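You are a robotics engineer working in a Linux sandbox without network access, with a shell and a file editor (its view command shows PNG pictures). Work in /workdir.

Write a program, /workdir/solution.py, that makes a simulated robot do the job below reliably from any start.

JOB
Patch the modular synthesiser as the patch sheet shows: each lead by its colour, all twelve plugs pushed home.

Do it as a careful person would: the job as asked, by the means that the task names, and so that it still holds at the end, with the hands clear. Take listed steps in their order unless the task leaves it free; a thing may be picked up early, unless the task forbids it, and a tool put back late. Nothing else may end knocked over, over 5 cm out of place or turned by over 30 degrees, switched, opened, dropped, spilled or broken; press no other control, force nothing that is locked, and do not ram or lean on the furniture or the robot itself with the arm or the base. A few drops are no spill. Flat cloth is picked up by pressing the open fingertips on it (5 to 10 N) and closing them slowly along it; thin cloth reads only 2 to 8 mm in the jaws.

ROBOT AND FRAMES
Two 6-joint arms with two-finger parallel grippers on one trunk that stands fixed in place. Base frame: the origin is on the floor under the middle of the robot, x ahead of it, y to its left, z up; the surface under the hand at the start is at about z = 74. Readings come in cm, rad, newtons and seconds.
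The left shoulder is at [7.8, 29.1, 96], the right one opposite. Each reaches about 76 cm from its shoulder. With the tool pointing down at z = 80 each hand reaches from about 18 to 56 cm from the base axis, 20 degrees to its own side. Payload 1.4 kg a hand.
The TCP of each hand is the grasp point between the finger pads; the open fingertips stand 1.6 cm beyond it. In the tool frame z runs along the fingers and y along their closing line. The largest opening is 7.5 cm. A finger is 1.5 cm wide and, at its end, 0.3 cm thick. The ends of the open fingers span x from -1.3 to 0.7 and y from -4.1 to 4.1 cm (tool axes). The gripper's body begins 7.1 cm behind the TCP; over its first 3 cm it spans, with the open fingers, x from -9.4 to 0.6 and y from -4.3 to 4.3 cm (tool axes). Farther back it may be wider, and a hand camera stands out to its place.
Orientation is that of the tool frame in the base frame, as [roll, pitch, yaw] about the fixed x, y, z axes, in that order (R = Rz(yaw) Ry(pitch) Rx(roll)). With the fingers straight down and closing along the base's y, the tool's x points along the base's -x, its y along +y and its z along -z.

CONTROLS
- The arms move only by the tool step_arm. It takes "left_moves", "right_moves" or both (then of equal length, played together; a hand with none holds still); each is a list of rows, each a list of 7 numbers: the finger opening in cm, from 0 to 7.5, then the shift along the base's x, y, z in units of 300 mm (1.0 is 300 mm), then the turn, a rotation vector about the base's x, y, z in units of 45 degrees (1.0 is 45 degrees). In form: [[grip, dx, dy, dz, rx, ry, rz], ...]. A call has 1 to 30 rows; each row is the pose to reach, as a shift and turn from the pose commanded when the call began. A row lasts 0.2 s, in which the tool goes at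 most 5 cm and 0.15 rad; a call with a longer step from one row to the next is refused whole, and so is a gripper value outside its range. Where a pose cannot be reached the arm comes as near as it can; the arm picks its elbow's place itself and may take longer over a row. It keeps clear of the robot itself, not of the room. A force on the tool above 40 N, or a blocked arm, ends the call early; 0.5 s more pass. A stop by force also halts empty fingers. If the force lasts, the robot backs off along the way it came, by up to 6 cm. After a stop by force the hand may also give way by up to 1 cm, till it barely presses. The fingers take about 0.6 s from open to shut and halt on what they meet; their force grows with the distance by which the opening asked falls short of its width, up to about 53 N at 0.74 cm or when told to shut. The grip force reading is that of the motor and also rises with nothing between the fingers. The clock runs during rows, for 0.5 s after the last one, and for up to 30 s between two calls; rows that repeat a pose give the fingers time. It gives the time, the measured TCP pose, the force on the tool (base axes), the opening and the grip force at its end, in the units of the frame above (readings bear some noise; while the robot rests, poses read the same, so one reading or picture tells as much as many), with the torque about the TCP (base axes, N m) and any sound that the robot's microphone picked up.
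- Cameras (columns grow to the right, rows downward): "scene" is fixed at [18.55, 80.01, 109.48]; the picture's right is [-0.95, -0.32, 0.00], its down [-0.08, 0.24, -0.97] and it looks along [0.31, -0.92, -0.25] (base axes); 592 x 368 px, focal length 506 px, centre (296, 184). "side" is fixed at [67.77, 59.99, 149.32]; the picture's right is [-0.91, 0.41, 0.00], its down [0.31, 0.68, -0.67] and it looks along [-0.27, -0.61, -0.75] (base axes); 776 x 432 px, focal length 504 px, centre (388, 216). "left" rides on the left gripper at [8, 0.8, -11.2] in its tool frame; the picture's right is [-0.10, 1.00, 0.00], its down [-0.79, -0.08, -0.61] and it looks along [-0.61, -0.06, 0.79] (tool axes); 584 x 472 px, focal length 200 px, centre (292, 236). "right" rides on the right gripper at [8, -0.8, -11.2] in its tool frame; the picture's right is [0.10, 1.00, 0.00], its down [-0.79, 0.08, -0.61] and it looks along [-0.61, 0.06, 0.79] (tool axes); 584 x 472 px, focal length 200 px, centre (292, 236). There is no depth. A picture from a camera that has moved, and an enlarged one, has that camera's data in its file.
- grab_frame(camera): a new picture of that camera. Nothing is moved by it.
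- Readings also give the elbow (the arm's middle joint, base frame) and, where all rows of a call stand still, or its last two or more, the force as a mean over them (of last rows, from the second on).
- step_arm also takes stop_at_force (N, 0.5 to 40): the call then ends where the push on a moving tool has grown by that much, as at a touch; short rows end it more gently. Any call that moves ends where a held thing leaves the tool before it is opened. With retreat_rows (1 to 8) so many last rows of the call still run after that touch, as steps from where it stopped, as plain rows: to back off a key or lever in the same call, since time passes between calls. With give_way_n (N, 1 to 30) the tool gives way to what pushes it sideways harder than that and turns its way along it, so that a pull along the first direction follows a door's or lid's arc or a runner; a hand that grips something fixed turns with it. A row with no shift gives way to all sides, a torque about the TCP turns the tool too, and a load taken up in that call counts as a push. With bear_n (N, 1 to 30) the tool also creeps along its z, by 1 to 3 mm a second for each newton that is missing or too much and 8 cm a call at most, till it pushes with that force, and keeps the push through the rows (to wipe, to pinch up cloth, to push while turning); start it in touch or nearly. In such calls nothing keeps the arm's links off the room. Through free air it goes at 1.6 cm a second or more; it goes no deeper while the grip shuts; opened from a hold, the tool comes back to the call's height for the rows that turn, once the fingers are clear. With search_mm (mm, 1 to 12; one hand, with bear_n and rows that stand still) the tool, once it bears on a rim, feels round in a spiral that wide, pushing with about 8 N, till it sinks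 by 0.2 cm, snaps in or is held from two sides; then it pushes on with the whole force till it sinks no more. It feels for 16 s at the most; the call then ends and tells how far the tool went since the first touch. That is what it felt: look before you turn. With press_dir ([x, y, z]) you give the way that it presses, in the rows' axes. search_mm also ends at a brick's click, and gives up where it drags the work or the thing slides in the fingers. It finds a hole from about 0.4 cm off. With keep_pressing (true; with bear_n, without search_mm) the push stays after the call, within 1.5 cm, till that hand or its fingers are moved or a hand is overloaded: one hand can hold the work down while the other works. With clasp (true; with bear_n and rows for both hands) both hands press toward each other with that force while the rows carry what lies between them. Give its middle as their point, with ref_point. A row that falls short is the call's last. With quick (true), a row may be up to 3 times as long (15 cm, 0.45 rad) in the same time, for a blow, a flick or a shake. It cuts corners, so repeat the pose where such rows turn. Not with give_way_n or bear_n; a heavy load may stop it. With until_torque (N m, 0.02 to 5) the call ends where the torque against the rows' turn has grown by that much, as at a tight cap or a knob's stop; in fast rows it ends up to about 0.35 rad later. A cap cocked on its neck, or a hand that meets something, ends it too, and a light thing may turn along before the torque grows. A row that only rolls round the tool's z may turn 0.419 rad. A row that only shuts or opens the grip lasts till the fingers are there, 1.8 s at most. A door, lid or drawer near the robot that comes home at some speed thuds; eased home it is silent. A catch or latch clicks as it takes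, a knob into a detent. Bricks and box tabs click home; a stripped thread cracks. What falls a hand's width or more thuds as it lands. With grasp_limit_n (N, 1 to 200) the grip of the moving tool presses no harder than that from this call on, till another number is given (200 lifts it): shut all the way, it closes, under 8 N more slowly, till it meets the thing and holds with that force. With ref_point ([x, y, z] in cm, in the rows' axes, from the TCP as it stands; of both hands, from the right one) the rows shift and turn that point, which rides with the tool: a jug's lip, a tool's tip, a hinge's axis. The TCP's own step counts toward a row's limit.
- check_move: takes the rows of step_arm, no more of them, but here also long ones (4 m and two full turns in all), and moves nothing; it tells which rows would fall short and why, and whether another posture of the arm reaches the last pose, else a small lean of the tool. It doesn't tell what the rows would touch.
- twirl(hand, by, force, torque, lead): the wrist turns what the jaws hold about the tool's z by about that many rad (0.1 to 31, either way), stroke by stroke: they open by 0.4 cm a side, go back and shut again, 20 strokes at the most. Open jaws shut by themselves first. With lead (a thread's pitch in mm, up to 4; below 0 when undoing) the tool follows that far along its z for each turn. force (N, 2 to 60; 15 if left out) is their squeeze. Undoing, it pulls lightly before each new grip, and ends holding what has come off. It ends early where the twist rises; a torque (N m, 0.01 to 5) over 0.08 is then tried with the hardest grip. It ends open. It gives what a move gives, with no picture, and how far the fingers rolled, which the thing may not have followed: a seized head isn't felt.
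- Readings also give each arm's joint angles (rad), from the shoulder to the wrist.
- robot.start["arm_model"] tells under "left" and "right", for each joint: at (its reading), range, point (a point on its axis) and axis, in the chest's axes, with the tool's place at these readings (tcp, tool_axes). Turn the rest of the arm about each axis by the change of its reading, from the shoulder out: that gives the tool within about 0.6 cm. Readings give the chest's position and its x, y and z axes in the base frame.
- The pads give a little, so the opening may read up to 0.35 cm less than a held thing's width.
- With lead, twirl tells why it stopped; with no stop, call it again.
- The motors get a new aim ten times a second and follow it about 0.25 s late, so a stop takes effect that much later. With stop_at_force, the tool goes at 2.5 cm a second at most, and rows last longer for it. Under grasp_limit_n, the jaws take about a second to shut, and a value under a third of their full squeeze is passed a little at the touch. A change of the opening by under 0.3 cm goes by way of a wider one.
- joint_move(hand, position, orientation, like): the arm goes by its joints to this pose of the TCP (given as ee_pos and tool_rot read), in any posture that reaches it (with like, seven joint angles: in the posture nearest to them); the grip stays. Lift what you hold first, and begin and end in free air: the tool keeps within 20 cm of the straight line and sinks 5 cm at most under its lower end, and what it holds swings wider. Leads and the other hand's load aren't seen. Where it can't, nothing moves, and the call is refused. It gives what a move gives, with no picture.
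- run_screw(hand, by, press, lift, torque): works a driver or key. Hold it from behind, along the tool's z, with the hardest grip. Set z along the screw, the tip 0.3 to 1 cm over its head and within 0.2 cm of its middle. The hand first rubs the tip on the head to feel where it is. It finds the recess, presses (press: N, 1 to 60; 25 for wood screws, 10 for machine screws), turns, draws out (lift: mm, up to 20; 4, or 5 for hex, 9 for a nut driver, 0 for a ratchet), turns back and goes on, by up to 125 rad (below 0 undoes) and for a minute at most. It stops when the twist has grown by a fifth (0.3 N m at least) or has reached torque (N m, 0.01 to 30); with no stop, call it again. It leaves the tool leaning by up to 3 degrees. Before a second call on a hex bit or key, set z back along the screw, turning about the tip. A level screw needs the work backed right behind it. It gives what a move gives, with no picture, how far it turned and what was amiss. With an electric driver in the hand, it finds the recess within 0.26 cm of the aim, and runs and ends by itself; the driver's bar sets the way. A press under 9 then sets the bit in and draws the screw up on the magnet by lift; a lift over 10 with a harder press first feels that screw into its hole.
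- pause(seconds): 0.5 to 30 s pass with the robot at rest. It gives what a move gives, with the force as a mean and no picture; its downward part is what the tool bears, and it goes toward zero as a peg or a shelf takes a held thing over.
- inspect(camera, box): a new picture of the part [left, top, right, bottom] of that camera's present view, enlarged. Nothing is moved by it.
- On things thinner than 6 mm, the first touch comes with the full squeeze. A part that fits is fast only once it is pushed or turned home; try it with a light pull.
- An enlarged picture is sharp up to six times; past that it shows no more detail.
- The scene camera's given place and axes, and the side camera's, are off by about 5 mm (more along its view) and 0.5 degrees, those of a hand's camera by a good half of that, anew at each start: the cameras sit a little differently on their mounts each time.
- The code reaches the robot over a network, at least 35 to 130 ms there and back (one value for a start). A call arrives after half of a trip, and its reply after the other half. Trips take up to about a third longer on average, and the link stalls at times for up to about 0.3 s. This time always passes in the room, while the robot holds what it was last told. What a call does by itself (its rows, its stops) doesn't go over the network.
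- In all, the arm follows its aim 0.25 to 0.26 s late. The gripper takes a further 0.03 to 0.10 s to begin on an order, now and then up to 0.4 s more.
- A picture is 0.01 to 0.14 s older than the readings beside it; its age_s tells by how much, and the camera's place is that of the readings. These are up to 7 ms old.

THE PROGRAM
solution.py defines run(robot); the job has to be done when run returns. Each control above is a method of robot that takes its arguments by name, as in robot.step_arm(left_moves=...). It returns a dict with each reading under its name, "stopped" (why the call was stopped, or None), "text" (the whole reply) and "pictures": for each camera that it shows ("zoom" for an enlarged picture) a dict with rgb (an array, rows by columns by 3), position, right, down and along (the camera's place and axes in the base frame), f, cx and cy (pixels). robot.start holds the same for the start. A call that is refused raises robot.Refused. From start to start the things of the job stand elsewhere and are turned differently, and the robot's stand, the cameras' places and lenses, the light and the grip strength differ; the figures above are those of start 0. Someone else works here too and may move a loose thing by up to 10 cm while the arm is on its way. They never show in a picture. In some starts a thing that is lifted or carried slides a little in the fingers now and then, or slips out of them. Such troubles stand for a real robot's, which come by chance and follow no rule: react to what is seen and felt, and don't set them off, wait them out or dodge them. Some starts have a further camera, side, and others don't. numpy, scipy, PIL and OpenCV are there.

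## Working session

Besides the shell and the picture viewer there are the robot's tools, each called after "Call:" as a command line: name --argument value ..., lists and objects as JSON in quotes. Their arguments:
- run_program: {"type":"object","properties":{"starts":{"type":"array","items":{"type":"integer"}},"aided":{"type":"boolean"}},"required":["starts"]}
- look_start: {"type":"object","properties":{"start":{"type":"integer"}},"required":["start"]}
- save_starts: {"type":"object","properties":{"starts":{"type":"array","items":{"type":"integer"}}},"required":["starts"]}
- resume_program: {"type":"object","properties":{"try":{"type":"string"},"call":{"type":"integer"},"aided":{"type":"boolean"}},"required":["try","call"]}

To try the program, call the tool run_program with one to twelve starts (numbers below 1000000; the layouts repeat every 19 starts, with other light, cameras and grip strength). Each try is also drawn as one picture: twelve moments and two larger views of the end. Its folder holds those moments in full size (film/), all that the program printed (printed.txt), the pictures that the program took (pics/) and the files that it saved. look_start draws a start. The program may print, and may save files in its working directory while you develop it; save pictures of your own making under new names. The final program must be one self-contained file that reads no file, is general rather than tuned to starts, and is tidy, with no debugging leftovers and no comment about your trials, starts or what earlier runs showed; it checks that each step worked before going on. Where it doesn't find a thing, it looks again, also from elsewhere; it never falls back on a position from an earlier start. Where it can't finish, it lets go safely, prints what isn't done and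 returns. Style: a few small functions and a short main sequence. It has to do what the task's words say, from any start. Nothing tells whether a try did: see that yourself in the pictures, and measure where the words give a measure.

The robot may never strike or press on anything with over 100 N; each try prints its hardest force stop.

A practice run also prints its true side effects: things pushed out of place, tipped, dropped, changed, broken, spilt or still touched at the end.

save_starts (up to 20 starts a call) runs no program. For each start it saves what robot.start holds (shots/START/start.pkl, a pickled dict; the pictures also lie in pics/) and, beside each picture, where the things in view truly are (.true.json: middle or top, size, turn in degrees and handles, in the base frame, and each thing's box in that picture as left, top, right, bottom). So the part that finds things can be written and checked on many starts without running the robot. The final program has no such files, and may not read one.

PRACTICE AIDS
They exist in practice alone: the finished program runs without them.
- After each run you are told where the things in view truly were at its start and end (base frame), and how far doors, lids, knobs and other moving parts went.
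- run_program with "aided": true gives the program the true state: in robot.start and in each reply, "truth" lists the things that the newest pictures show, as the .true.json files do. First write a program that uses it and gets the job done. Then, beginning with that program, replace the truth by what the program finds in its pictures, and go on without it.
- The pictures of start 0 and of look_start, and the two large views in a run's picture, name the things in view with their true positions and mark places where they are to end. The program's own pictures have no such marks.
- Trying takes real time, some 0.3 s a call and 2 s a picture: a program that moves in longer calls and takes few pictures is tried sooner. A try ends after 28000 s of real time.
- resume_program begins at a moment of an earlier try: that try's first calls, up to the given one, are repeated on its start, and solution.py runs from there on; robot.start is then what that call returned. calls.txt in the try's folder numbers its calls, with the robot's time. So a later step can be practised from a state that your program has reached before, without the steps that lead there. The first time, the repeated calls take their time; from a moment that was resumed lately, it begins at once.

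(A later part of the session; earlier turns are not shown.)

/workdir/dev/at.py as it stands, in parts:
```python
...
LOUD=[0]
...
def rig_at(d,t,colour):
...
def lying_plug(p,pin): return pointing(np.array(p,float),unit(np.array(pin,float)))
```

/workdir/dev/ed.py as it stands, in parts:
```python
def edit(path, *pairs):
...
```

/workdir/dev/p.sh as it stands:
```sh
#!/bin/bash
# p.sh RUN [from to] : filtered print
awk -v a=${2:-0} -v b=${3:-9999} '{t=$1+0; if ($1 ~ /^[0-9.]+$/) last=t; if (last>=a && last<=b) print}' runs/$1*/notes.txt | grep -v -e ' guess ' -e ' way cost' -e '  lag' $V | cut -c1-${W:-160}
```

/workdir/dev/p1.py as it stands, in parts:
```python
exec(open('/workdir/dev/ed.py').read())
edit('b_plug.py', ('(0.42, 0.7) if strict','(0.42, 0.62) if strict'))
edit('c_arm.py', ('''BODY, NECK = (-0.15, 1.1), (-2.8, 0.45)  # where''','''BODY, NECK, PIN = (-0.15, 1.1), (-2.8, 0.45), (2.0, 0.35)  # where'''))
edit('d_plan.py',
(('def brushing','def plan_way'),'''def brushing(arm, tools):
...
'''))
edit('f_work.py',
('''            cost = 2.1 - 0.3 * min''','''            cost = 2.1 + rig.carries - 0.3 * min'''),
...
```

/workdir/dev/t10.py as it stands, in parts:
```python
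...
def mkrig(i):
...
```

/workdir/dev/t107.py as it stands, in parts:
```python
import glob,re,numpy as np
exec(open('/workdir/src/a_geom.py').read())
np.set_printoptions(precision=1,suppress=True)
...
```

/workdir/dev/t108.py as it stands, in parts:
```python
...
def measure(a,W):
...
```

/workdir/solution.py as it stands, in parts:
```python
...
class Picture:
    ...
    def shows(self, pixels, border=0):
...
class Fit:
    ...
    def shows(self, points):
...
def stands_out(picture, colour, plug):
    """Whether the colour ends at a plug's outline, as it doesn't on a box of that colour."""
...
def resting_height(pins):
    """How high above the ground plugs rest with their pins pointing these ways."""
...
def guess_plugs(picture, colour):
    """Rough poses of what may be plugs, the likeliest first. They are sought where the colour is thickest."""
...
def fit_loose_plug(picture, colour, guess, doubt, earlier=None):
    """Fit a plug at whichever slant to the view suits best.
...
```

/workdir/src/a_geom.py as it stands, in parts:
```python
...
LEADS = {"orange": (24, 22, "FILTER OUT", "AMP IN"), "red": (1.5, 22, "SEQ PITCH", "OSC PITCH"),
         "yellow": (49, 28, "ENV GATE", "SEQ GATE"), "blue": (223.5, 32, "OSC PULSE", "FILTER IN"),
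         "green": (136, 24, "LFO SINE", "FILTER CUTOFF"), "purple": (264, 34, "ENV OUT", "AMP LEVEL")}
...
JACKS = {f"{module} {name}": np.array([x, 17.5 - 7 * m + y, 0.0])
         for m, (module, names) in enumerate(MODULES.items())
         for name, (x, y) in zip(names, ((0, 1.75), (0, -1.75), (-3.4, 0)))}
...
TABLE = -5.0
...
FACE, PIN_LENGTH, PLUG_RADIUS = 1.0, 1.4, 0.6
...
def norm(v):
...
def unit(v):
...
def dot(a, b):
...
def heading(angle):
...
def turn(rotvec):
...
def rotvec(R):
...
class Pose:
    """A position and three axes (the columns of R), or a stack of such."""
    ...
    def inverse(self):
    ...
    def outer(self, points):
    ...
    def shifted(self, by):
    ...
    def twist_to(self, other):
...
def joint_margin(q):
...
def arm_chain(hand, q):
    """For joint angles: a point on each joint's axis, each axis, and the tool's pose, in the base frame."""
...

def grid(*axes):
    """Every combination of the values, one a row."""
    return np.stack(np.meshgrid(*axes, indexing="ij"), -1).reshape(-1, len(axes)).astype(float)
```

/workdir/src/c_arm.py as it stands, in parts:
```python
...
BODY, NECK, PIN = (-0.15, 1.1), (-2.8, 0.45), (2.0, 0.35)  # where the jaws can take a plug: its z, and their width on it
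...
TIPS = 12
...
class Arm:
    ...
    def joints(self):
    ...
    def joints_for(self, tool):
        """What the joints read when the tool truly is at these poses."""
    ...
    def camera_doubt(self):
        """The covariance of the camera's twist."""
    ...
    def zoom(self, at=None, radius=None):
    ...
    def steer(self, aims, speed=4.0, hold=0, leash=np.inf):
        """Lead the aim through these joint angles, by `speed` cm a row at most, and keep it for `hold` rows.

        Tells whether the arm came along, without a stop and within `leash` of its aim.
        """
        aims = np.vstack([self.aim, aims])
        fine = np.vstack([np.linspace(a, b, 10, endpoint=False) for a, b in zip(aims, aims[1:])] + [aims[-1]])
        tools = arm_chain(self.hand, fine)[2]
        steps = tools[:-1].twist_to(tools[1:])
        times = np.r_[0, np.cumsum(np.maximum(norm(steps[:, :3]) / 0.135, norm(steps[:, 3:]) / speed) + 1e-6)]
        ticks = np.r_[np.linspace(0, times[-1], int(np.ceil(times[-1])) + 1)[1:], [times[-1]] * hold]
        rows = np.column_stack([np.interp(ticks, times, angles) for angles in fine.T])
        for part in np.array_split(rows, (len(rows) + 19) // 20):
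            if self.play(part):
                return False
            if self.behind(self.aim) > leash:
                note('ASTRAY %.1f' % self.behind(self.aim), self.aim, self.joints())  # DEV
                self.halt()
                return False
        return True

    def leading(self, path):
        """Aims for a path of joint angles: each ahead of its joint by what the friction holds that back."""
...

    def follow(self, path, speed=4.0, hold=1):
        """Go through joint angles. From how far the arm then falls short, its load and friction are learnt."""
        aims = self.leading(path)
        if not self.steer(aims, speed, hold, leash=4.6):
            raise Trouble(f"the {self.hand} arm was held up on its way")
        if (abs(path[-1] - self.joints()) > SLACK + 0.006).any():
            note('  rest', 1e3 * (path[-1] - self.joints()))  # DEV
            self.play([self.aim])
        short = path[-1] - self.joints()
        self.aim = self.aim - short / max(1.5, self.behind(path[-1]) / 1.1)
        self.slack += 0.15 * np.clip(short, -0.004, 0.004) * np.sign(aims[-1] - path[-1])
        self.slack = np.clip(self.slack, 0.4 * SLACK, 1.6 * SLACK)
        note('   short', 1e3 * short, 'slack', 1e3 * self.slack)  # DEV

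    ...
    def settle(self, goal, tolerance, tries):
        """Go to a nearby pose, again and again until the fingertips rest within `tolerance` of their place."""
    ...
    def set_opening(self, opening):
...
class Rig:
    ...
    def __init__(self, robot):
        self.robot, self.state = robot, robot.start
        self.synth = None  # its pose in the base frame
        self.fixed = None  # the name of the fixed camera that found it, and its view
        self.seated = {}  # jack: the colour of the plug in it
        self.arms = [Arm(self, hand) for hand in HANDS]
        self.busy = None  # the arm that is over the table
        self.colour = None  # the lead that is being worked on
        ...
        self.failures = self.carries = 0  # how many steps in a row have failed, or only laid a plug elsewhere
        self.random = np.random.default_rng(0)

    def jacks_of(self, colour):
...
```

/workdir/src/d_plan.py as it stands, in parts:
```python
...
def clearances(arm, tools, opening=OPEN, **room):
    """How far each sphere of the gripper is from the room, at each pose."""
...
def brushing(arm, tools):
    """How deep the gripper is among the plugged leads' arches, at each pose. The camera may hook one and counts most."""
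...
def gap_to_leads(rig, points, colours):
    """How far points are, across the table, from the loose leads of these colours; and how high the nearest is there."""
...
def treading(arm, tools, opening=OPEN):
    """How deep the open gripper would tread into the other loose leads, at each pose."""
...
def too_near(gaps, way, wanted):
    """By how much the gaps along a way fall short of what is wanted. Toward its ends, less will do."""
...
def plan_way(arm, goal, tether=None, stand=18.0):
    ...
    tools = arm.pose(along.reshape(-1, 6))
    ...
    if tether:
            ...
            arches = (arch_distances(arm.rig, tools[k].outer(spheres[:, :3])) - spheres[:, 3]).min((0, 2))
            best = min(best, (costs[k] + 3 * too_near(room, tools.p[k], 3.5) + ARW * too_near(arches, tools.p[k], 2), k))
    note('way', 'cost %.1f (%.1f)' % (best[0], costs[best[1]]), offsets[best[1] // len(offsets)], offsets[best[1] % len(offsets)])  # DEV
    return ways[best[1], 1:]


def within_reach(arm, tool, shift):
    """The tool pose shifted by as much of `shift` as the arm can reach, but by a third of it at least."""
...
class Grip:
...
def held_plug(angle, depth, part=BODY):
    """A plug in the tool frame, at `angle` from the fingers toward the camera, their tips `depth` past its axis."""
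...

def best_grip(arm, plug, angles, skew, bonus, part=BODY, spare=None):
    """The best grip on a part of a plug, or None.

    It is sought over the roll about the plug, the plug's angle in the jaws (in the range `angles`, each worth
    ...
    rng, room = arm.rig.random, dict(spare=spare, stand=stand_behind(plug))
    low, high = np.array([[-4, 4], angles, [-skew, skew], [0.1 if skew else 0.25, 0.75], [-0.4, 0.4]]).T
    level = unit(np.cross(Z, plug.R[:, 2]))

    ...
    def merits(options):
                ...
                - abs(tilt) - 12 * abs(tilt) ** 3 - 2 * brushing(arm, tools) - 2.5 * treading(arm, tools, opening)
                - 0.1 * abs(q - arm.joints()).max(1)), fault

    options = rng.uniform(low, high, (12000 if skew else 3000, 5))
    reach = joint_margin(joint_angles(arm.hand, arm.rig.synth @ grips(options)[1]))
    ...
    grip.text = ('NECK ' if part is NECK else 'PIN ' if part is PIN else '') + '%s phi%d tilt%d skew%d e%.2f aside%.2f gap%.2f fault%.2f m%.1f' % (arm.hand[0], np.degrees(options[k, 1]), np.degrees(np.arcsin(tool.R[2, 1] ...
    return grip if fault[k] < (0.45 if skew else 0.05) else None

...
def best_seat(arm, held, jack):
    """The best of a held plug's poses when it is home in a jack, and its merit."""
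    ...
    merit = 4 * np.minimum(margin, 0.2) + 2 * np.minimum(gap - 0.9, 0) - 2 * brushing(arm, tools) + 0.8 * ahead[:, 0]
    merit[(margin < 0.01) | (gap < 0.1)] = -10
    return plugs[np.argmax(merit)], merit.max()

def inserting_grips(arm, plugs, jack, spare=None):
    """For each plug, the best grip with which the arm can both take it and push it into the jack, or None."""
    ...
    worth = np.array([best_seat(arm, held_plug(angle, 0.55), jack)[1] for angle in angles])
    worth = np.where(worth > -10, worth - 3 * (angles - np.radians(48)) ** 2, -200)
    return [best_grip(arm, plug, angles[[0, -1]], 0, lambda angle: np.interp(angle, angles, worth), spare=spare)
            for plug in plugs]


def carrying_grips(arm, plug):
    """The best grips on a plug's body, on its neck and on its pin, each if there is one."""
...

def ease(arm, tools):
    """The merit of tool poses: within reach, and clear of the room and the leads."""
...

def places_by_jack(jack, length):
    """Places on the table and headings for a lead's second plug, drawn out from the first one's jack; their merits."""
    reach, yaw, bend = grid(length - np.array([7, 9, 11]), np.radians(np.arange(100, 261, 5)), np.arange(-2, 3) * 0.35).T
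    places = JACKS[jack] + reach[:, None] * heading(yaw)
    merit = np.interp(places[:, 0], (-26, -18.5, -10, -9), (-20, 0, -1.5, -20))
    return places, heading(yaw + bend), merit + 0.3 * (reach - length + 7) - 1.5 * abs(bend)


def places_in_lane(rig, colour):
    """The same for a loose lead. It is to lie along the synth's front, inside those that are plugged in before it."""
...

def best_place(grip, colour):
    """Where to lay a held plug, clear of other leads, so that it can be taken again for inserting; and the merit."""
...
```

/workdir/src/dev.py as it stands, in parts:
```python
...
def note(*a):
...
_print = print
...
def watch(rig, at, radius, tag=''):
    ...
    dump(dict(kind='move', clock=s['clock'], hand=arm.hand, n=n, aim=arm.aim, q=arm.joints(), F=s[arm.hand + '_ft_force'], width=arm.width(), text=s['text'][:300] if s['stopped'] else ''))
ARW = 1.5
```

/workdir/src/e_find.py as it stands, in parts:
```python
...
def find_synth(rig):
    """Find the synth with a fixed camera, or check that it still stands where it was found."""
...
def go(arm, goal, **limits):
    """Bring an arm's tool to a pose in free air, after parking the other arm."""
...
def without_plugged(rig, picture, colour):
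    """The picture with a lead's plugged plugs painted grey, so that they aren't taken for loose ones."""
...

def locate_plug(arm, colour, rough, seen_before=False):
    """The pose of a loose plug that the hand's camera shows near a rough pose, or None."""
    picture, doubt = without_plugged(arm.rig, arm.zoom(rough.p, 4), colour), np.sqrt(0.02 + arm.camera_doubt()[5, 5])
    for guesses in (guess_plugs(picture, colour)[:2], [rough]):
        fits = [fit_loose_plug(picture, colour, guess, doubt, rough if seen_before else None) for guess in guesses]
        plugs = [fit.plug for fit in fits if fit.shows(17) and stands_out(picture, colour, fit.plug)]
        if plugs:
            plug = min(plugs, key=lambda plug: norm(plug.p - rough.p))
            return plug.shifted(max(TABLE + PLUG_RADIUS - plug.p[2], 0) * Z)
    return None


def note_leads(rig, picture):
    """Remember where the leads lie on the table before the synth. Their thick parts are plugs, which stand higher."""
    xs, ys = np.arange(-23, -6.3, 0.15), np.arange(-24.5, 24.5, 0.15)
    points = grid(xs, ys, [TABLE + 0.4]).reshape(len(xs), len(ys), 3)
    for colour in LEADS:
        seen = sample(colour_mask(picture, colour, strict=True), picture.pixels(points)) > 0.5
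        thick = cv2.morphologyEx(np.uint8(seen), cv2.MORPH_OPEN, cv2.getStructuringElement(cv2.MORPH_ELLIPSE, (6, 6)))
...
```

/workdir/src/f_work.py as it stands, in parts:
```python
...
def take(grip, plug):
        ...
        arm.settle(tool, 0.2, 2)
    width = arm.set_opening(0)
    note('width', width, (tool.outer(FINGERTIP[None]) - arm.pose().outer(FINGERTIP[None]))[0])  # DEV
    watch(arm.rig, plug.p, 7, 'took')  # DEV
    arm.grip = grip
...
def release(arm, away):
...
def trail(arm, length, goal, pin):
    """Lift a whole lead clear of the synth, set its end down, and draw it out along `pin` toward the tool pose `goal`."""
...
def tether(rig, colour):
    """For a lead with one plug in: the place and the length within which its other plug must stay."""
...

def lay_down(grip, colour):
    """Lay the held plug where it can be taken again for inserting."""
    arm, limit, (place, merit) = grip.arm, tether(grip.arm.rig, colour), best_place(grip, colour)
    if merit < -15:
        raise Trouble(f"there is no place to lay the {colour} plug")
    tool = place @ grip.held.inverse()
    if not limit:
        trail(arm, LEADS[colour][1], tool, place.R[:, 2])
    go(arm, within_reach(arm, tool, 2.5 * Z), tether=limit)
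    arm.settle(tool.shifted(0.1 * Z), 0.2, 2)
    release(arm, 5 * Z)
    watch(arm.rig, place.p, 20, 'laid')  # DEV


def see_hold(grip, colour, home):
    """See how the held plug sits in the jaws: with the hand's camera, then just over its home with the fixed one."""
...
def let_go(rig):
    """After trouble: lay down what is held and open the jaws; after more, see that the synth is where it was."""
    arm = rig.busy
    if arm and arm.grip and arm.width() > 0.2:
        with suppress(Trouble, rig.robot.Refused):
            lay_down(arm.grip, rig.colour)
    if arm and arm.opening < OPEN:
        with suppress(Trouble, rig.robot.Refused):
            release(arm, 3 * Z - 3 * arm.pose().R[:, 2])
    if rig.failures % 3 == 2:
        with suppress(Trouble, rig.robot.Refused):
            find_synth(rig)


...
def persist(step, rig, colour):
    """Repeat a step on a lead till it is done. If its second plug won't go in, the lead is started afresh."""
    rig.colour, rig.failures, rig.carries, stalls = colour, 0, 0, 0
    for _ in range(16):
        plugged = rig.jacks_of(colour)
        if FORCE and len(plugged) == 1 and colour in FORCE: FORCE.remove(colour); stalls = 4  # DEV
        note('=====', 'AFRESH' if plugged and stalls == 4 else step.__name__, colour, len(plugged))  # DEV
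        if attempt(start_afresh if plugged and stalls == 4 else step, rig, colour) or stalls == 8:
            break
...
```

```bash
cd /workdir; cat dev/q.sh; V="-e short -e way -e guess -e lag -e pic -e fit -e starts -e settle -e rest" bash dev/q.sh 024_start225 | grep -v -e "^ *[0-9.]* *best" | cut -c1-170 | head -150
```

```text
#!/bin/bash
# q.sh RUN [from to] : short notes
V="-e starts -e panel -e pic.[0-9] -e .fit. -e best -e settle -e survey -e rest -e HEARD -e DIRECT -e SYNTH $V" W=${W:-120} bash dev/p.sh "$@" | awk '/ choice /{if (c++) next} !/ choice /{c=0} {print}' | sed -e 's/  */ /g' -e 's/\[ /[/g' -e 's/ \]/]/g' -e 's/the arm was blocked.*/blocked/' -e 's/stopped in row//'
 7.3 ===== fetch orange 0
 19.3 lying {'orange': 0, 'red': 433, 'yellow': 750, 'blue': 882, 'green': 0, 'purple': 595}
 19.3 found orange [13.47 -11.69 -4.37] [0.06 -1. 0.]
 23.9 found orange [11.94 14.6 -4.37] [-0.06 1. -0.]
 23.9 found orange [13.54 -11.74 -4.4] [0.07 -1. -0.]
 23.9 place [-18. 7. -4.4] [-0.14 0.99 0.] 1.9
 23.9 place [-18. 7. -4.4] [-0.14 0.99 0.] 1.6
 23.9 place [-18. 7. -4.4] [-0.14 0.99 0.] 1.6
 23.9 place [-18. -23. -4.4] [0.07 -1. -0.] -5.8
 23.9 place [-18. -23. -4.4] [0.07 -1. -0.] -1.6
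 23.9 choice 4.2 l phi112 tilt-1 skew0 e0.60 aside0.01 gap1.12 fault0.00 m4.8 tr0.00 None [11.94 14.6 -4.37]
 23.9 closeview 1.0
 31.6 close orange [11.94 14.58 -4.39] [-0.06 1. 0.]
 37.1 width 1.07 [-0.15 -0.06 -0.02]
 38.9 place [-18. 7. -4.4] [-0.14 0.99 0.] 1.9
 58.9 ===== fetch orange 0
 63.1 lying {'orange': 632, 'red': 580, 'yellow': 806, 'blue': 990, 'green': 0, 'purple': 742}
 63.1 found orange [-16.04 -18.46 -4.38] [0.22 -0.98 -0.]
 63.1 found orange [-17.93 7.25 -4.33] [-0.43 0.9 -0.]
 63.1 ===== fetch green 0
 66.3 lying {'orange': 624, 'red': 525, 'yellow': 811, 'blue': 985, 'green': 0, 'purple': 715}
 70.9 found green [16.74 27.02 -4.4] [0.02 1. -0.] | err [0.54 -0.53 0.] tilt 90/90
 70.9 found green [16.4 -1.34 -4.4] [-0. -1. -0.] | err [0.6 -0.47 0.] tilt 90/90
 70.9 place [-13. 11. -4.4] [-0.07 1. 0.] 2.2
 70.9 place [-12. 9. -4.4] [-0.07 1. 0.] 2.3
 70.9 place [-13. 11. -4.4] [-0.07 1. 0.] 2.1
 70.9 place [-12. -23. -4.4] [-0.07 -1. -0.] -3.5
 70.9 place [-12. -23. -4.4] [-0.07 -1. -0.] -3.5
 70.9 choice 4.1 l phi110 tilt0 skew1 e0.59 aside-0.00 gap0.83 fault0.00 m4.7 tr0.00 None [16.74 27.02 -4.4]
 70.9 closeview 1.0
 77.6 close green [16.8 26.99 -4.4] [0.01 1. -0.] | err [0.6 -0.57 0.] tilt 90/90
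 86.0 width 1.05 [-0.06 0.05 0.01]
 88.6 place [-13. 11. -4.4] [-0.07 1. 0.] 2.2
 110.0 ===== fetch green 0
 113.9 lying {'orange': 603, 'red': 492, 'yellow': 772, 'blue': 991, 'green': 595, 'purple': 703}
 113.9 found green [-13.12 10.79 -3.86] [-0.4 0.89 -0.21] | err [0.52 -0.84 0.54] tilt 78/90
 113.9 found green [-12.07 -16.84 -4.4] [0.15 -0.98 -0.16] | err [0.7 -0.76 0.] tilt 81/90
 113.9 ===== plug_in orange 0
 118.0 lying {'orange': 517, 'red': 395, 'yellow': 720, 'blue': 983, 'green': 492, 'purple': 634}
 118.0 found orange [-16.02 -18.47 -4.37] [0.22 -0.98 -0.]
 118.0 found orange [-17.91 7.23 -4.36] [-0.44 0.9 -0.]
 118.0 choice 5.1 l phi67 tilt8 skew0 e0.51 aside-0.12 gap1.10 fault0.00 m5.0 tr0.15 FILTER OUT [-17.91 7.23 -4.36]
 118.0 closeview 1.0
 124.5 close orange [-17.95 7.21 -4.09] [-0.44 0.9 -0.]
 129.8 width 1.01 [-0.14 -0.19 0.]
 135.2 in hand orange [0.21 -12.11 6.75] [0.03 0.02 -1.]
 138.1 from side orange [-0.06 -12.18 3.59] [0.08 0. -1.]
 138.1 held phi 62 [-0.06 -0.02 0.03]
 138.1 lean 0 gap 1.49 (1.49)
 146.8 CYCLE 0 [0.26 -0.36 1.39] [0.12 -0.36 1.19]
 156.2 CYCLE 1 [0.17 0.13 0.67] [-0.17 0.03 0.17]
 158.4 STOP  5 (left hand): blocked
 158.4 pushed [0.11 -0.03 0.07] [0.8, -0.2, 0.3] 1
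 162.7 SEATED FILTER OUT orange [0. -12.25 1.] [0. 0. -1.]
 162.7 ===== AFRESH orange 1
 162.7 AGAIN FILTER OUT l phi50 tilt0 skew0 e0.75 aside-0.00 gap2.12 fault0.00 m6.5 tr0.00
 162.7 closeview 0.8
 170.5 width 1.05 [0.04 0.05 -0.17]
 171.9 pulled 6 [-0.17 -0.31 0.37] 1.05 [2.5, -0.5, -7.6]
 173.1 pulled 10 [0.08 -0.17 0.52] 1.05 [0.8, -1.7, -7.9]
 174.3 pulled 14 [2.66 -2.87 8.96] 1.05 [0.2, 0.7, -0.9]
 175.9 place [-13. 15. -4.4] [0. 1. 0.] -9.0
 198.4 ===== plug_in orange 0
 203.0 lying {'orange': 712, 'red': 474, 'yellow': 789, 'blue': 882, 'green': 527, 'purple': 724}
 203.0 found orange [-14.07 15.89 -4.4] [-0.27 0.96 -0.]
 203.0 found orange [-14.27 -8.61 -4.36] [0.32 -0.95 0.]
 203.0 choice 3.9 l phi67 tilt0 skew0 e0.60 aside0.05 gap0.68 fault0.00 m4.6 tr0.50 FILTER OUT [-14.07 15.89 -4.4]
 203.0 closeview 1.0
 208.5 close orange [-14.06 15.89 -4.36] [-0.27 0.96 -0.]
 213.8 width 1.07 [-0.06 0.16 -0.08]
 220.1 in hand orange [0.31 -12.02 6.06] [-0.03 0.01 -1.]
 222.0 from side orange [-0.13 -12.5 3.61] [-0. -0.01 -1.]
 222.0 held phi 70 [-0.1 -0.05 -0.32]
 222.0 lean 0 gap 1.53 (1.53)
 229.8 CYCLE 0 [0.2 0.16 0.66] [-0.04 0.09 0.3]
 231.9 STOP  5 (left hand): blocked
 231.9 pushed [0.06 0.04 0.02] [1.0, -0.1, -0.8] 1
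 236.6 SEATED FILTER OUT orange [0. -12.25 1.] [-0. -0. -1.]
 236.6 ===== plug_in orange 1
 240.1 lying {'orange': 241, 'red': 562, 'yellow': 717, 'blue': 1003, 'green': 616, 'purple': 751}
 240.1 found orange [-13.43 -11.98 -4.33] [-0.63 0.78 -0.]
 240.1 place [-12.99 -19.75 -4.4] [-0.98 0.18 0.] -5.5
 240.1 place [-12.99 -19.75 -4.4] [-0.98 0.18 0.] -6.5
 240.1 place [-15. -12.25 -4.4] [-1. 0. 0.] -6.7
 240.1 place [-12.99 -19.75 -4.4] [-0.98 -0.17 0.] -4.8
 240.1 place [-12.99 -19.75 -4.4] [-0.98 -0.17 0.] -5.1
 240.1 place [-12.99 -19.75 -4.4] [-0.87 -0.5 0.] -4.7
 240.1 choice 1.2 l phi136 tilt2 skew3 e0.60 aside-0.04 gap1.49 fault0.00 m3.8 tr0.33 None [-13.43 -11.98 -4.33]
 240.1 closeview 1.0
 246.4 close orange [-13.35 -12.16 -4.06] [-0.58 0.74 -0.35]
 246.4 place [-14.49 -8.37 -4.4] [-0.97 0.26 0.] -6.7
 246.4 place [-12.99 -4.75 -4.4] [-0.87 0.5 0.] -6.9
 246.4 place [-12.99 -4.75 -4.4] [-0.87 0.5 0.] -6.4
 246.4 place [-12.29 -20.85 -4.4] [-0.82 -0.57 0.] -45.2
 246.4 place [-12.29 -20.85 -4.4] [-0.82 -0.57 0.] -45.2
 246.4 place [-14.49 -8.37 -4.4] [-0.97 0.26 0.] -6.6
 246.4 choice 1.4 l phi114 tilt11 skew12 e0.66 aside-0.15 gap1.24 fault0.00 m4.3 tr0.00 None [-13.35 -12.16 -4.06]
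 246.4 closeview 1.0
 251.6 UNLOCATED
 256.2 close orange [-13.35 -12.03 -4.] [-0.58 0.75 -0.31]
 261.3 width 1.05 [0.43 0.05 0.02]
 263.1 place [-14.49 -8.37 -4.4] [-0.97 0.26 0.] -6.7
 271.2 ===== plug_in orange 1
 274.6 lying {'orange': 276, 'red': 407, 'yellow': 517, 'blue': 665, 'green': 670, 'purple': 587}
 274.6 found orange [-14.77 -7.54 -4.32] [-0.74 0.67 -0.]
 274.6 place [-14.49 -8.37 -4.4] [-0.82 0.57 0.] -6.5
 274.6 place [-14.49 -8.37 -4.4] [-0.82 0.57 0.] -6.6
 274.6 place [-14.94 -13.56 -4.4] [-1. -0.09 0.] -6.5
 274.6 place [-11.49 -21.89 -4.4] [-1. 0. 0.] -5.9
 274.6 place [-14.49 -8.37 -4.4] [-0.82 0.57 0.] -6.7
 274.6 place [-11.49 -21.89 -4.4] [-0.94 -0.34 0.] -5.3
 274.6 choice 0.1 l phi102 tilt-7 skew3 e0.57 aside0.12 gap2.02 fault0.00 m4.0 tr0.18 None [-14.77 -7.54 -4.32]
 274.6 closeview 1.0
 280.2 close orange [-14.8 -7.55 -4.23] [-0.72 0.67 -0.17]
 280.2 place [-10.61 -1.64 -4.4] [-0.09 1. 0.] -8.4
 280.2 place [-14.1 -7.12 -4.4] [-0.94 0.34 0.] -6.6
 280.2 place [-15. -12.25 -4.4] [-1. 0. 0.] -6.2
 280.2 place [-14.94 -10.94 -4.4] [-1. 0.09 0.] -6.7
 280.2 place [-14.49 -8.37 -4.4] [-0.97 0.26 0.] -6.7
 280.2 place [-15. -12.25 -4.4] [-1. 0. 0.] -6.4
 280.2 choice 0.2 NECK l phi97 tilt0 skew0 e0.65 aside0.01 gap2.60 fault0.00 m4.1 tr0.00 None [-14.8 -7.55 -4.23]
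 280.2 closeview 1.0
 284.5 close orange [-14.74 -7.56 -4.31] [-0.72 0.67 -0.17]
 290.8 width 0.46 [0.01 -0.03 -0.01]
 292.4 place [-14.49 -8.37 -4.4] [-0.82 0.57 0.] -6.9
 301.5 ===== plug_in orange 1
 305.4 lying {'orange': 214, 'red': 458, 'yellow': 571, 'blue': 727, 'green': 630, 'purple': 593}
 305.4 found orange [-14.46 -8.23 -4.34] [-0.78 0.62 -0.]
 305.4 place [-14.49 -8.37 -4.4] [-0.97 0.26 0.] -5.4
 305.4 place [-14.49 -8.37 -4.4] [-1. -0.09 0.] -5.7
 305.4 place [-10.63 -15.1 -4.4] [-1. 0.09 0.] -6.5
 305.4 place [-14.49 -8.37 -4.4] [-0.97 0.26 0.] -6.4
 305.4 place [-14.49 -16.13 -4.4] [-0.97 -0.26 0.] -5.8
 305.4 place [-10.61 -22.86 -4.4] [-1. -0.09 0.] -5.5
 305.4 choice -0.7 l phi118 tilt0 skew36 e0.64 aside0.02 gap1.93 fault0.00 m3.8 tr0.01 None [-14.46 -8.23 -4.34]
 305.4 closeview 1.0
 311.3 close orange [-14.38 -8.21 -4.12] [-0.76 0.63 -0.16]
 317.9 width 1.06 [0.28 -0.9 0.09]
 320.6 place [-14.49 -8.37 -4.4] [-0.97 0.26 0.] -6.2
 327.6 ===== plug_in orange 1
 330.1 lying {'orange': 227, 'red': 534, 'yellow': 618, 'blue': 772, 'green': 658, 'purple': 635}
 330.1 found orange [-14.73 -8.12 -4.27] [-0.77 0.63 -0.12]
 330.1 place [-14.49 -8.37 -4.4] [-0.97 0.26 0.] -5.9
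 330.1 place [-14.77 -9.65 -4.4] [-0.64 0.77 0.] -5.3
 330.1 place [-14.94 -13.56 -4.4] [-1. -0.09 0.] -5.3
 330.1 place [-14.77 -9.65 -4.4] [-0.87 -0.5 0.] -5.6
 330.1 place [-14.77 -9.65 -4.4] [-0.98 0.17 0.] -5.0
 330.1 place [-10.63 -15.1 -4.4] [-0.91 0.42 0.] -5.4
 330.1 choice -1.6 NECK l phi111 tilt-6 skew0 e0.60 aside0.09 gap2.18 fault0.00 m3.9 tr0.00 None [-14.73 -8.12 -4.27
 330.1 closeview 1.0
```

```bash
cd /workdir; cat > /tmp/e.py <<'EOF'
exec(open('/workdir/dev/ed.py').read())
edit('dev.py', ("ARW = 1.5\n", ""))
edit('d_plan.py',
 ("""            best = min(best, (costs[k] + 3 * too_near(room, tools.p[k], 3.5) + ARW * too_near(arches, tools.p[k], 2), k))
""", """            near = 3 * too_near(room, tools.p[k], 3.5) + 1.5 * too_near(arches, tools.p[k], min(arches[-1], 2))
            best = min(best, (costs[k] + near, k))
"""),
 ("""    merit[(margin < 0.01) | (gap < 0.1)] = -10
""", """    merit -= 20 * ((margin < 0.01) | (gap < 0.1)) + 20 * np.maximum(-margin, 0)
"""),
 ("worth = np.where(worth > -10,", "worth = np.where(worth > -15,"),
 ("""def best_grip(arm, plug, angles, skew, bonus, part=BODY, spare=None):
    \"\"\"The best grip on a part of a plug, or None.
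""", """def tried_before(rig, tools):
    \"\"\"How often the jaws have closed at about these poses during the work on the present lead.\"\"\"
    twists = (tools.twist_to(tool) for tool in rig.tried)
    return sum(np.exp(-dot(twist, twist * np.repeat([16, 0.7], 3))) for twist in twists)


def best_grip(arm, plug, angles, skew, bonus, part=BODY, firm=False, spare=None):
    \"\"\"The best grip on a part of a plug, or None. A firm one is deep and meets nothing on its way.
"""),
 ("[0.1 if skew else 0.25, 0.75]", "[0.25 if firm else 0.1, 0.75]"),
 ("""                - 0.1 * abs(q - arm.joints()).max(1)), fault""", """                - 0.1 * abs(q - arm.joints()).max(1) - 1.5 * tried_before(arm.rig, tools)), fault"""),
 ("(12000 if skew else 3000, 5)", "(12000 if skew else 3000, 5)"),
 ("return grip if fault[k] < (0.45 if skew else 0.05) else None", "return grip if fault[k] < (0.05 if firm else 0.45) else None"),
 ("""    return [best_grip(arm, plug, angles[[0, -1]], 0, lambda angle: np.interp(angle, angles, worth), spare=spare)
            for plug in plugs]
""", """    skew = 0.45 if arm.rig.carries and not spare else 0
    return [best_grip(arm, plug, angles[[0, -1]], skew, lambda angle: np.interp(angle, angles, worth), BODY, True, spare)
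            for plug in plugs]
"""),
 (("def ease(arm, tools):", "def places_by_jack"), '''def reach_merit(arm, tools):
    return np.interp(joint_margin(arm.joints_for(tools)), (-0.11, -0.1, 0, 0.2), (-40, -2.5, 0, 0.8))


def ease(arm, tools):
    """The merit of tool poses: within reach, and clear of the room and the leads."""
    gap = clearances(arm, tools)[:, TIPS:].min(1)
    return reach_merit(arm, tools) + 6 * np.minimum(gap - 0.5, 0) - 2 * brushing(arm, tools) - treading(arm, tools)


'''),
 (("def places_by_jack", "def places_in_lane"), '''def places_by_jack(jack, length):
    """Places on the table and headings for a lead's second plug, drawn out from the first one's jack; their merits."""
    slack, yaw, bend = grid([5, 7, 9, 11], np.radians(np.arange(100, 261, 5)), np.arange(-2, 3) * 0.35).T
    places = JACKS[jack] + (length - slack)[:, None] * heading(yaw)
    merit = np.interp(places[:, 0], (-26, -18.5, -10, -9), (-20, 0, -1.5, -20))
    return places, heading(yaw + bend), merit + np.interp(slack, (5, 7, 11), (-1, 0, -1.2)) - 1.5 * abs(bend)


'''),
 (("def best_place(grip, colour):", None), '''def regrip_merit(arm, plugs, measure):
    """The merit, by `measure`, of the best grip for inserting on each of these lying plugs. `arm` is preferred."""
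    grips = [Pose(0 * Z, turn(roll * Z)) @ held_plug(angle, 0.5).inverse() for angle, roll in grid([1, 1.18], [-0.2, 0, 0.2])]
    return np.max([measure(other, plugs @ grip) - (other is not arm) for other in arm.rig.arms for grip in grips], 0).clip(-7)


def best_place(grip, colour):
    """Where to lay a held plug, clear of other leads, so that it can be taken again for inserting; and the merit."""
    arm, rig = grip.arm, grip.arm.rig
    jacks = rig.jacks_of(colour)
    places, pins, merit = places_by_jack(jacks[0], LEADS[colour][1]) if jacks else places_in_lane(rig, colour)
    places[:, 2] = TABLE + PLUG_RADIUS
    plugs = Pose(places, np.stack([Z + 0 * pins, np.cross(pins, Z), pins], -1))
    apart = gap_to_leads(rig, plugs.outer(np.outer([-1, 0.7], Z)), [other for other in LEADS if other != colour])[0]
    merit += 1.3 * np.minimum(apart.min(1), 2.2) - np.maximum(abs(places[:, 1]) - 23, 0)
    each, dips = np.repeat(np.arange(len(places)), 3), np.tile([0, 0.3, 0.6], len(places))
    laid = plugs[each] @ Pose(0 * Z, turn(np.outer(-dips, Y)) @ turn(np.pi * Z * (grip.held.R[0, 2] < 0)))
    laid = laid.shifted(np.outer(resting_height(laid.R[..., 2]) - PLUG_RADIUS, Z))
    tools, merit = laid @ grip.held.inverse(), merit[each] - 3 * dips
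    some = np.argsort(-merit - reach_merit(arm, tools) - regrip_merit(arm, plugs, reach_merit)[each])[:200]
    merit = merit[some] + ease(arm, tools[some]) + regrip_merit(arm, plugs[each[some]], ease)
    merit += rig.random.normal(0, 0.3 * rig.carries, len(merit))
    note('place', laid.p[some[np.argmax(merit)]], laid.R[some[np.argmax(merit)], :, 2], '%.1f' % merit.max())  # DEV
    return laid[some[np.argmax(merit)]], merit.max()
'''))
edit('c_arm.py',
 ("""        self.random = np.random.default_rng(0)
""", """        self.tried = []  # the tool poses at which the jaws have closed on the present lead
        self.random = np.random.default_rng(0)
"""),
 ("""        aims = self.leading(path)
        if not self.steer(aims, speed, hold, leash=4.6):
            raise""", """        start, aims = self.joints(), self.leading(path)
        if not self.steer(aims, speed, hold, leash=4.6):
            self.back_off(np.vstack([start, path]))
            raise"""),
 ("""    def follow(self, path""", """    def back_off(self, path):
        \"\"\"Go 15 cm back along a path of joint angles, from where the arm has stuck on it.\"\"\"
        fine = finely(path)
        back = fine[np.argmin(norm(fine - self.joints()))::-1]
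        gone = np.cumsum(np.r_[0, norm(np.diff(arm_chain(self.hand, back)[2].p, axis=0))])
        self.steer(back[gone < 15], 2, leash=4.6)

    def follow(self, path"""),
 ("""        aims = np.vstack([self.aim, aims])
        fine = np.vstack([np.linspace(a, b, 10, endpoint=False) for a, b in zip(aims, aims[1:])] + [aims[-1]])
""", """        fine = finely(np.vstack([self.aim, aims]))
"""))
edit('a_geom.py', ("def grid(*axes):", '''def finely(path):
    """A path with nine more points between each two."""
    return np.vstack([np.linspace(a, b, 10, endpoint=False) for a, b in zip(path, path[1:])] + [path[-1]])


def grid(*axes):'''))
edit('e_find.py',
 (("def locate_plug(", "def note_leads"), '''def locate_plug(arm, colour, rough, seen_before=False):
    """The pose of a loose plug that the hand's camera shows near a rough pose, or None."""
    picture, doubt = without_plugged(arm.rig, arm.zoom(rough.p, 4), colour), np.sqrt(0.02 + arm.camera_doubt()[5, 5])

    def convinces(fit):
        agrees = seen_before and norm(fit.plug.p - rough.p) < 1 and norm(fit.plug.R[:, 2] - rough.R[:, 2]) < 0.25
        return (fit.shows(13 if agrees else 17) or fit.fitting.sum() >= 20) and stands_out(picture, colour, fit.plug)

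    for guesses in (guess_plugs(picture, colour)[:2], [rough]):
        fits = [fit_loose_plug(picture, colour, guess, doubt, rough if seen_before else None) for guess in guesses]
        plugs = [fit.plug for fit in fits if convinces(fit)]
        if plugs:
            plug = min(plugs, key=lambda plug: norm(plug.p - rough.p))
            return plug.shifted(max(TABLE + PLUG_RADIUS - plug.p[2], 0) * Z)
    return None


'''))
edit('f_work.py',
 ("""    width = arm.set_opening(0)
""", """    width = arm.set_opening(0)
    arm.rig.tried.append(tool)
"""),
 (("def lay_down(", "def see_hold"), '''def lay_down(grip, colour):
    """Lay the held plug where it can be taken again for inserting, or else back where it was taken."""
    arm, limit, (place, merit) = grip.arm, tether(grip.arm.rig, colour), best_place(grip, colour)
    tool = place @ grip.held.inverse() if merit > -15 else grip.tool
    if not limit and merit > -15:
        trail(arm, LEADS[colour][1], tool, unit(place.R[:, 2] * [1, 1, 0]))
    go(arm, within_reach(arm, tool, 2.5 * Z), tether=limit)
    arm.settle(tool.shifted(0.1 * Z), 0.2, 2)
    release(arm, 5 * Z)
    watch(arm.rig, place.p, 20, 'laid')  # DEV


'''),
 ("""and open the jaws; after more, see that""", "and open the jaws, and see that"),
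 ("""    if rig.failures % 3 == 2:
        with suppress(Trouble, rig.robot.Refused):
            find_synth(rig)
""", """    with suppress(Trouble, rig.robot.Refused):
        find_synth(rig)
"""),
 ("""    rig.colour, rig.failures, rig.carries, stalls = colour, 0, 0, 0
    for _ in range(16):""", """    rig.colour, rig.failures, rig.carries, rig.tried, stalls = colour, 0, 0, [], 0
    for _ in range(20):"""),
 ("stalls = 4  # DEV", "stalls = 6  # DEV"),
 ("stalls == 4", "stalls == 6"), ("stalls == 8", "stalls == 10"))
EOF
python3 /tmp/e.py && bash dev/b.sh dev/x.py && python3 dev/undef.py solution.py; cat > dev/t110.py <<'EOF'
exec(open('/workdir/dev/at.py').read())
rig=rig_at('024_start225',305.5,'orange'); a=rig.arms[0]; rig.carries=1
import time
_print('        ',*['%5d'%y for y in range(120,291,15)])
for x in (-11,-13,-15,-16.5):
  for y in (-8,-14,-20):
    row=[];row2=[]
    for yaw in range(120,291,15):
        P=lying_plug([x,y,-4.4],heading(np.radians(yaw)))
        g=[g for b in rig.arms for g in inserting_grips(b,[P],'AMP IN') if g]
        row.append('%5.1f'%max(x.merit for x in g) if g else '    -')
        pins=P.R[:,2]; Q=Pose(P.p[None],np.stack([Z,np.cross(pins,Z),pins],-1)[None])
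        row2.append('%5.1f'%regrip_merit(a,Q,ease)[0])
    _print('%4d%4d'%(x,y),*row,' |',*row2)
P=lying_plug([-13.43,-11.98,-4.33],[-.63,.78,0]); LOUD[0]=1
for b in rig.arms:
    for g in carrying_grips(b,P): t=time.time(); _print(g.text); best_place(g,'orange'); _print(time.time()-t)
EOF
python3 dev/t110.py
```

```text
undefined set() unused {'run', '__getitem__', '__matmul__', '_', '__init__'}
           120   135   150   165   180   195   210   225   240   255   270   285
 -11  -8     -     -     -     -     -     -     -     -  -0.7   2.3   1.7     -  |  -7.0  -7.0  -7.0  -7.0  -7.0  -7.0  -7.0  -7.0  -7.0  -7.0  -7.0  -7.0
 -11 -14     -     -     -     -     -     -     -     -  -3.4  -0.5     -     -  |  -7.0  -7.0  -7.0  -7.0  -7.0  -7.0  -7.0  -7.0  -7.0  -7.0  -7.0  -7.0
 -11 -20     -     -     -     -     -     -     -     -  -2.3  -0.4     -     -  |  -7.0  -7.0  -7.0  -7.0  -7.0  -7.0  -7.0  -7.0  -7.0  -7.0  -7.0  -7.0
 -13  -8     -     -     -     -     -     -     -     -   0.5   1.9   1.0     -  |  -7.0  -7.0  -7.0  -7.0  -7.0  -7.0  -7.0  -7.0  -7.0  -7.0  -7.0  -7.0
 -13 -14     -     -     -     -     -     -     -  -2.9   1.0   1.4     -     -  |  -7.0  -7.0  -7.0  -7.0  -7.0  -7.0  -7.0  -7.0  -7.0  -7.0  -7.0  -7.0
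 -13 -20     -     -     -     -     -     -     -  -3.8   0.4   1.3     -     -  |  -7.0  -7.0  -7.0  -7.0  -7.0  -7.0  -7.0  -7.0  -7.0  -7.0  -7.0  -7.0
 -15  -8     -     -     -     -     -     -     -   1.7   2.9   2.3  -0.8     -  |  -7.0  -7.0  -7.0  -7.0  -7.0  -7.0  -7.0  -7.0  -2.1  -7.0  -7.0  -7.0
 -15 -14     -     -     -     -     -     -     -   1.6   2.0   2.3     -     -  |  -7.0  -7.0  -7.0  -7.0  -7.0  -7.0  -7.0  -7.0  -3.4  -7.0  -7.0  -7.0
 -15 -20     -     -     -     -     -     -     -   2.8   2.6     -     -     -  |  -7.0  -7.0  -7.0  -7.0  -7.0  -7.0  -7.0  -7.0  -7.0  -7.0  -7.0  -4.9
 -16  -8     -     -     -     -     -     -   1.9   3.5   3.8   3.5  -1.3     -  |  -7.0  -7.0  -7.0  -7.0  -7.0  -7.0  -7.0  -1.0  -0.7  -7.0  -7.0  -1.5
 -16 -14     -     -     -     -     -     -   1.1   3.2   3.3   3.1     -     -  |  -7.0  -7.0  -7.0  -7.0  -7.0  -7.0  -7.0  -1.3  -2.8  -7.0  -7.0  -0.3
 -16 -20     -     -     -     -     -     -   1.0   3.4   4.0   4.2     -     -  |  -7.0  -7.0  -7.0  -7.0  -7.0  -7.0  -7.0  -0.9  -7.0  -7.0  -7.0  -0.5
l phi116 tilt3 skew0 e0.60 aside-0.22 gap1.91 fault0.00 m4.3 tr0.07
    place [-10.93   0.77  -4.4 ] [0. 1. 0.] -4.1
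0.23530220985412598
NECK l phi128 tilt2 skew-1 e0.62 aside0.11 gap1.72 fault0.00 m2.7 tr0.40
    place [-10.93   0.77  -4.4 ] [0. 1. 0.] -3.7
0.23372364044189453
PIN l phi131 tilt-8 skew0 e0.60 aside0.12 gap1.49 fault0.00 m2.1 tr0.27
    place [-10.93   0.77  -4.4 ] [0. 1. 0.] -3.5
0.24832868576049805
r phi140 tilt3 skew5 e0.62 aside-0.14 gap0.88 fault0.00 m4.3 tr0.03
    place [-17.   -12.25  -4.4 ] [-0.76 -0.64  0.  ] -3.3
0.24439454078674316
NECK r phi136 tilt10 skew-3 e0.56 aside0.07 gap1.37 fault0.00 m2.6 tr0.22
    place [-16.94 -13.73  -4.4 ] [-0.71 -0.71  0.  ] -3.0
0.24361753463745117
PIN r phi142 tilt-7 skew1 e0.60 aside0.13 gap0.73 fault0.00 m2.0 tr0.36
    place [-16.94 -13.73  -4.4 ] [-0.71 -0.71  0.  ] -3.2
0.25470709800720215
```

```bash
cd /workdir; cat > dev/t111.py <<'EOF'
exec(open('/workdir/dev/at.py').read())
for L in range(19):
    rig=mkrig(L); out=[]
    for c in LEADS:
        for j in LEADS[c][2:]:
            out.append(''.join(str(sum(best_seat(a,held_plug(np.radians(x),.55),j)[1]>-15 for x in (25,40,50,57,63,68))) for a in rig.arms))
        for j in LEADS[c][2:]: rig.seated[j]=c
    _print('%2d'%L,rig.synth.p[:2].round(),'%4.0f'%np.degrees(rotvec(rig.synth.R)[2]),*out)
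EOF
python3 dev/t111.py; python3 dev/takes.py 023 | tail -30
```

```text
 0 [54.  8.]    1 56 56 62 63 65 63 64 66 66 66 65 56
 1 [55. -4.]    6 46 36 65 65 66 65 65 46 56 56 66 36
 2 [47. 37.]   41 60 60 60 60 60 60 60 60 61 62 60 62
 3 [50. -5.]    0 46 46 65 66 66 65 66 56 66 56 66 46
 4 [50.  0.]    3 56 56 65 65 66 65 65 56 66 56 66 56
 5 [52. -1.]    1 56 46 65 65 66 65 65 56 66 56 66 56
 6 [ 53. -10.]   -6 36 26 65 65 56 65 66 46 56 46 66 36
 7 [44. 41.]   41 60 60 60 60 60 60 60 60 60 61 60 62
 8 [ 52. -11.]   -3 36 26 65 66 56 66 66 46 56 46 66 26
 9 [55. -3.]    3 46 36 64 65 65 65 65 46 56 56 66 36
10 [54.  5.]   -5 56 56 63 64 65 63 64 56 66 66 65 56
11 [ 54. -18.]   -6 06 06 56 56 46 66 56 16 46 26 56 06
12 [53. -7.]   -2 46 36 65 65 66 65 66 46 56 56 66 36
13 [48. 34.]   49 60 60 60 60 60 60 60 60 62 62 61 62
14 [54. -3.]   -2 46 46 65 65 66 65 65 56 66 56 66 46
15 [55. -7.]    5 36 26 65 65 56 65 65 46 56 46 66 26
16 [54. 29.]   45 50 50 60 60 60 60 60 60 62 62 62 52
17 [ 53. -13.]   -1 26 16 66 66 56 66 56 36 56 46 56 16
18 [55.  5.]    1 56 56 63 64 65 63 64 56 66 56 65 56
92 80.0 #22 l phi-97 tilt0 skew0 e0.59 aside0.00 gap1.92 m4.8 tr0.00 [13.81 19.56 -4.4] p [0. -0.07 -0.08] [0.2 -0.04 0.09] => width 1.09 [0.18 -0.03 0.07]
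92 383.1 #95 l phi56 tilt0 skew0 e0.75 aside-0.01 gap0.74 m6.4 tr0.00 ENV GATE [-11.64 7.06 -4.05] p [0.28 0.01 -1.84] [0.21 -0.19 -1.76] => dth 0.03 [-0.36 -0.74 -1.69]
93 36.5 #8 NECK r phi107 tilt-11 skew0 e0.50 aside0.28 gap0.55 m2.7 tr0.00 [11.53 -12.65 -4.39] p [-0.11 -0.36 -0.06] [-0.04 0.22 -0.13] => width 0.45 [0.29 0.26 0.01]
93 81.4 #22 r phi130 tilt0 skew-33 e0.60 aside-0.02 gap0.94 m3.8 tr0.00 [15.18 -20.02 -4.4] p [0. 0.13 -0.15] [0.28 -0.04 0.2] => width 1.06 [0.23 -0.01 0.19]
93 194.6 #49 FILTER OUT r phi57 tilt0 skew0 e0.75 aside0.00 gap1.69 m5.8 tr0.00 p [-0.01 0.11 0.06] [-0.09 0.04 -0.07] => width 0.0 [-0.2 -0.05 -0.1]
93 231.3 #69 r phi49 tilt0 skew0 e0.63 aside-0.00 gap1.12 m6.4 tr0.00 FILTER OUT [-0.35 -13.09 0.46] p  => plug isn't where it was seen
93 247.6 #74 r phi58 tilt0 skew0 e0.75 aside0.00 gap1.02 m6.4 tr0.00 FILTER OUT [-0.25 -13.45 0.93] p [-0.16 -0.24 -0.54] [-0.22 -0.04 -0.55] => dth 0.03 [-0.11 -0.02 -0.48]
93 603.6 #158 NECK l phi130 tilt0 skew0 e0.75 aside0.00 gap0.89 m4.1 tr0.00 [-10.79 -16.18 -4.4] Upp [-0.15 0.41 -0.85] [-0.14 0.41 -0.82] => idth 0.03 [-0.13 0.42 -0.82]
93 642.4 #169 NECK r phi127 tilt1 skew0 e0.73 aside-0.02 gap0.88 m4.0 tr0.00 [-10.69 -16.52 -4.25] p  => plug isn't where it was seen
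95 37.6 #7 l phi133 tilt-5 skew50 e0.59 aside0.04 gap0.71 fault0.01 tr0.00 [14.53 17.75 -4.4] p [-0.22 -0.06 -0.09] [-0.01 -0.13 0.02] => width 1.02 [0.01 -0.15 0.02]
95 88.4 #22 NECK l phi130 tilt9 skew-25 e0.49 aside-0.36 gap0.70 m2.0 tr0.00 [11.44 10.89 -4.4] p [-0.12 0.02 -0.23] [0.01 0.08 0.02] => width 0.57 [0.28 0.09 0.18]
97 30.3 #8 l phi-81 tilt0 skew0 e0.59 aside-0.03 gap1.66 m4.7 tr0.00 [12.36 17.11 -4.4] p [-0.1 -0.01 0.02] [0.28 -0.14 0.24] => width 1.07 [0.12 -0.14 0.27]
97 77.7 #23 l phi-97 tilt0 skew-1 e0.60 aside0.02 gap1.16 m4.7 tr0.00 [15.91 4.5 -4.4] p [0.04 0.06 0.04] [0.24 -0.19 0.19] => width 1.08 [0.09 -0.21 0.19]
97 543.8 #141 l phi68 tilt1 skew0 e0.60 aside-0.02 gap0.37 m5.2 tr0.00 FILTER CUTOFF [-13.96 -10.59 -4.4] p [-0.12 0.28 -0.93] [-0.12 0.32 -2.26] => width 0.0 [-0.52 -0.56 -2.3]
97 687.3 #179 l phi68 tilt-18 skew0 e0.61 aside-0.12 gap0.68 m4.7 tr0.00 AMP LEVEL [-10.26 -22.94 -4.4] pUpp  => plug isn't where it was seen
02 52.0 #10 l phi132 tilt0 skew42 e0.60 aside0.02 gap1.62 m3.6 tr0.00 [14.52 26.33 -4.4] pp [-0.15 0.16 -0.4] [0.02 0.01 0.3] => idth 1.09 [-0.24 -0.11 0.28]
02 107.8 #27 l phi130 tilt7 skew51 e0.41 aside-0.08 gap0.99 m2.4 tr0.00 [19.27 21.56 -4.4] pUpp [-0.04 0.12 -0.09] [0.21 -0.14 0.39] => width 1.06 [0.61 0.08 0.61]
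03 30.4 #7 l phi104 tilt0 skew0 e0.58 aside-0.01 gap1.61 m4.6 tr0.00 [14.51 10.71 -4.4] p [0.19 0.09 0.11] [0.09 -0.29 0.35] => width 1.07 [0.01 -0.28 0.35]
03 80.6 #23 NECK l phi110 tilt0 skew1 e0.61 aside-0.00 gap0.90 fault0.01 tr0.00 [18.16 18.37 -4.4] p [-0.14 0.14 -0.08] [0.2 -0.27 0.39] => width 0.55 [0.09 -0.22 0.39]
04 35.4 #8 r phi123 tilt-16 skew-1 e0.29 aside0.25 gap0.49 m1.8 tr0.00 [12.76 -7.08 -4.39] p [-0.09 -0.02 -0.22] [0.3 0.1 0.28] => width 1.06 [0.41 0.13 0.38]
04 90.0 #26 r phi137 tilt-8 skew-28 e0.44 aside0.09 gap0.82 m3.0 tr0.00 [17.73 -8.78 -4.4] pUpp [-0.03 -0.01 0.1] [0.24 0.02 0.35] => width 1.05 [0.4 -0.06 0.45]
04 601.1 #141 r phi113 tilt0 skew20 e0.66 aside0.01 gap2.03 m4.3 tr0.01 [-11.81 -11.84 -4.32] p  => plug isn't where it was seen
05 34.9 #7 NECK l phi137 tilt2 skew28 e0.57 aside-0.31 gap0.44 fault0.01 tr0.00 [14.16 13.38 -4.4] p [0.03 -0.01 0.2] [-0.11 -0.22 0.16] => width 0.72 [0.08 -0.24 0.22]
05 85.0 #24 l phi142 tilt-1 skew47 e0.58 aside0.10 gap0.88 m3.3 tr0.00 [17.52 14.02 -4.4] p [-0.2 0.06 -0.15] [0.14 -0.19 0.23] => width 1.06 [0.07 -0.39 0.26]
06 35.6 #7 l phi115 tilt0 skew0 e0.74 aside-0.01 gap0.92 m4.8 tr0.00 [11.84 14.48 -4.15] p [-0.2 0.13 -0.13] [0.14 -0.19 -0.01] => width 1.02 [-0.03 -0.17 0.]
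06 87.0 #22 l phi110 tilt0 skew0 e0.59 aside0.03 gap0.86 m4.7 tr0.00 [17.22 27.83 -4.4] p [0.01 0.18 0.07] [0.23 -0.04 0.21] => width 1.07 [0.03 0.02 0.2]
06 231.8 #53 l phi68 tilt-27 skew0 e0.70 aside0.32 gap1.12 m4.3 tr0.00 AMP IN [-14.14 -21.95 -3.96] p [0.07 -1.02 0.03] [0.55 -1.53 0.05] => width 0.0 [0.62 -1.67 0.33]
06 335.0 #73 NECK l phi119 tilt-9 skew-15 e0.70 aside0.12 gap1.76 m3.5 tr0.00 [-15.54 -23.05 -4.07] pUpp [0.24 0.03 0.15] [0.07 -0.11 0.54] => width 0.94 [0.08 -0.09 0.54]
08 54.3 #10 r phi121 tilt-20 skew-26 e0.21 aside0.17 gap0.78 fault0.01 tr0.00 [15.36 -20.71 -4.4] ppUpp [-0.17 0.13 0.06] [-0.06 0.24 -0.06] => width 1.03 [0.02 0.24 0.07]
08 116.0 #26 l phi142 tilt0 skew23 e0.60 aside0.04 gap1.44 m4.1 tr0.00 [12.7 24.43 -4.4] pUpp [0.2 0.1 -0.12] [0.19 -0.11 0.36] => width 1.05 [0.05 -0.18 0.32]
```

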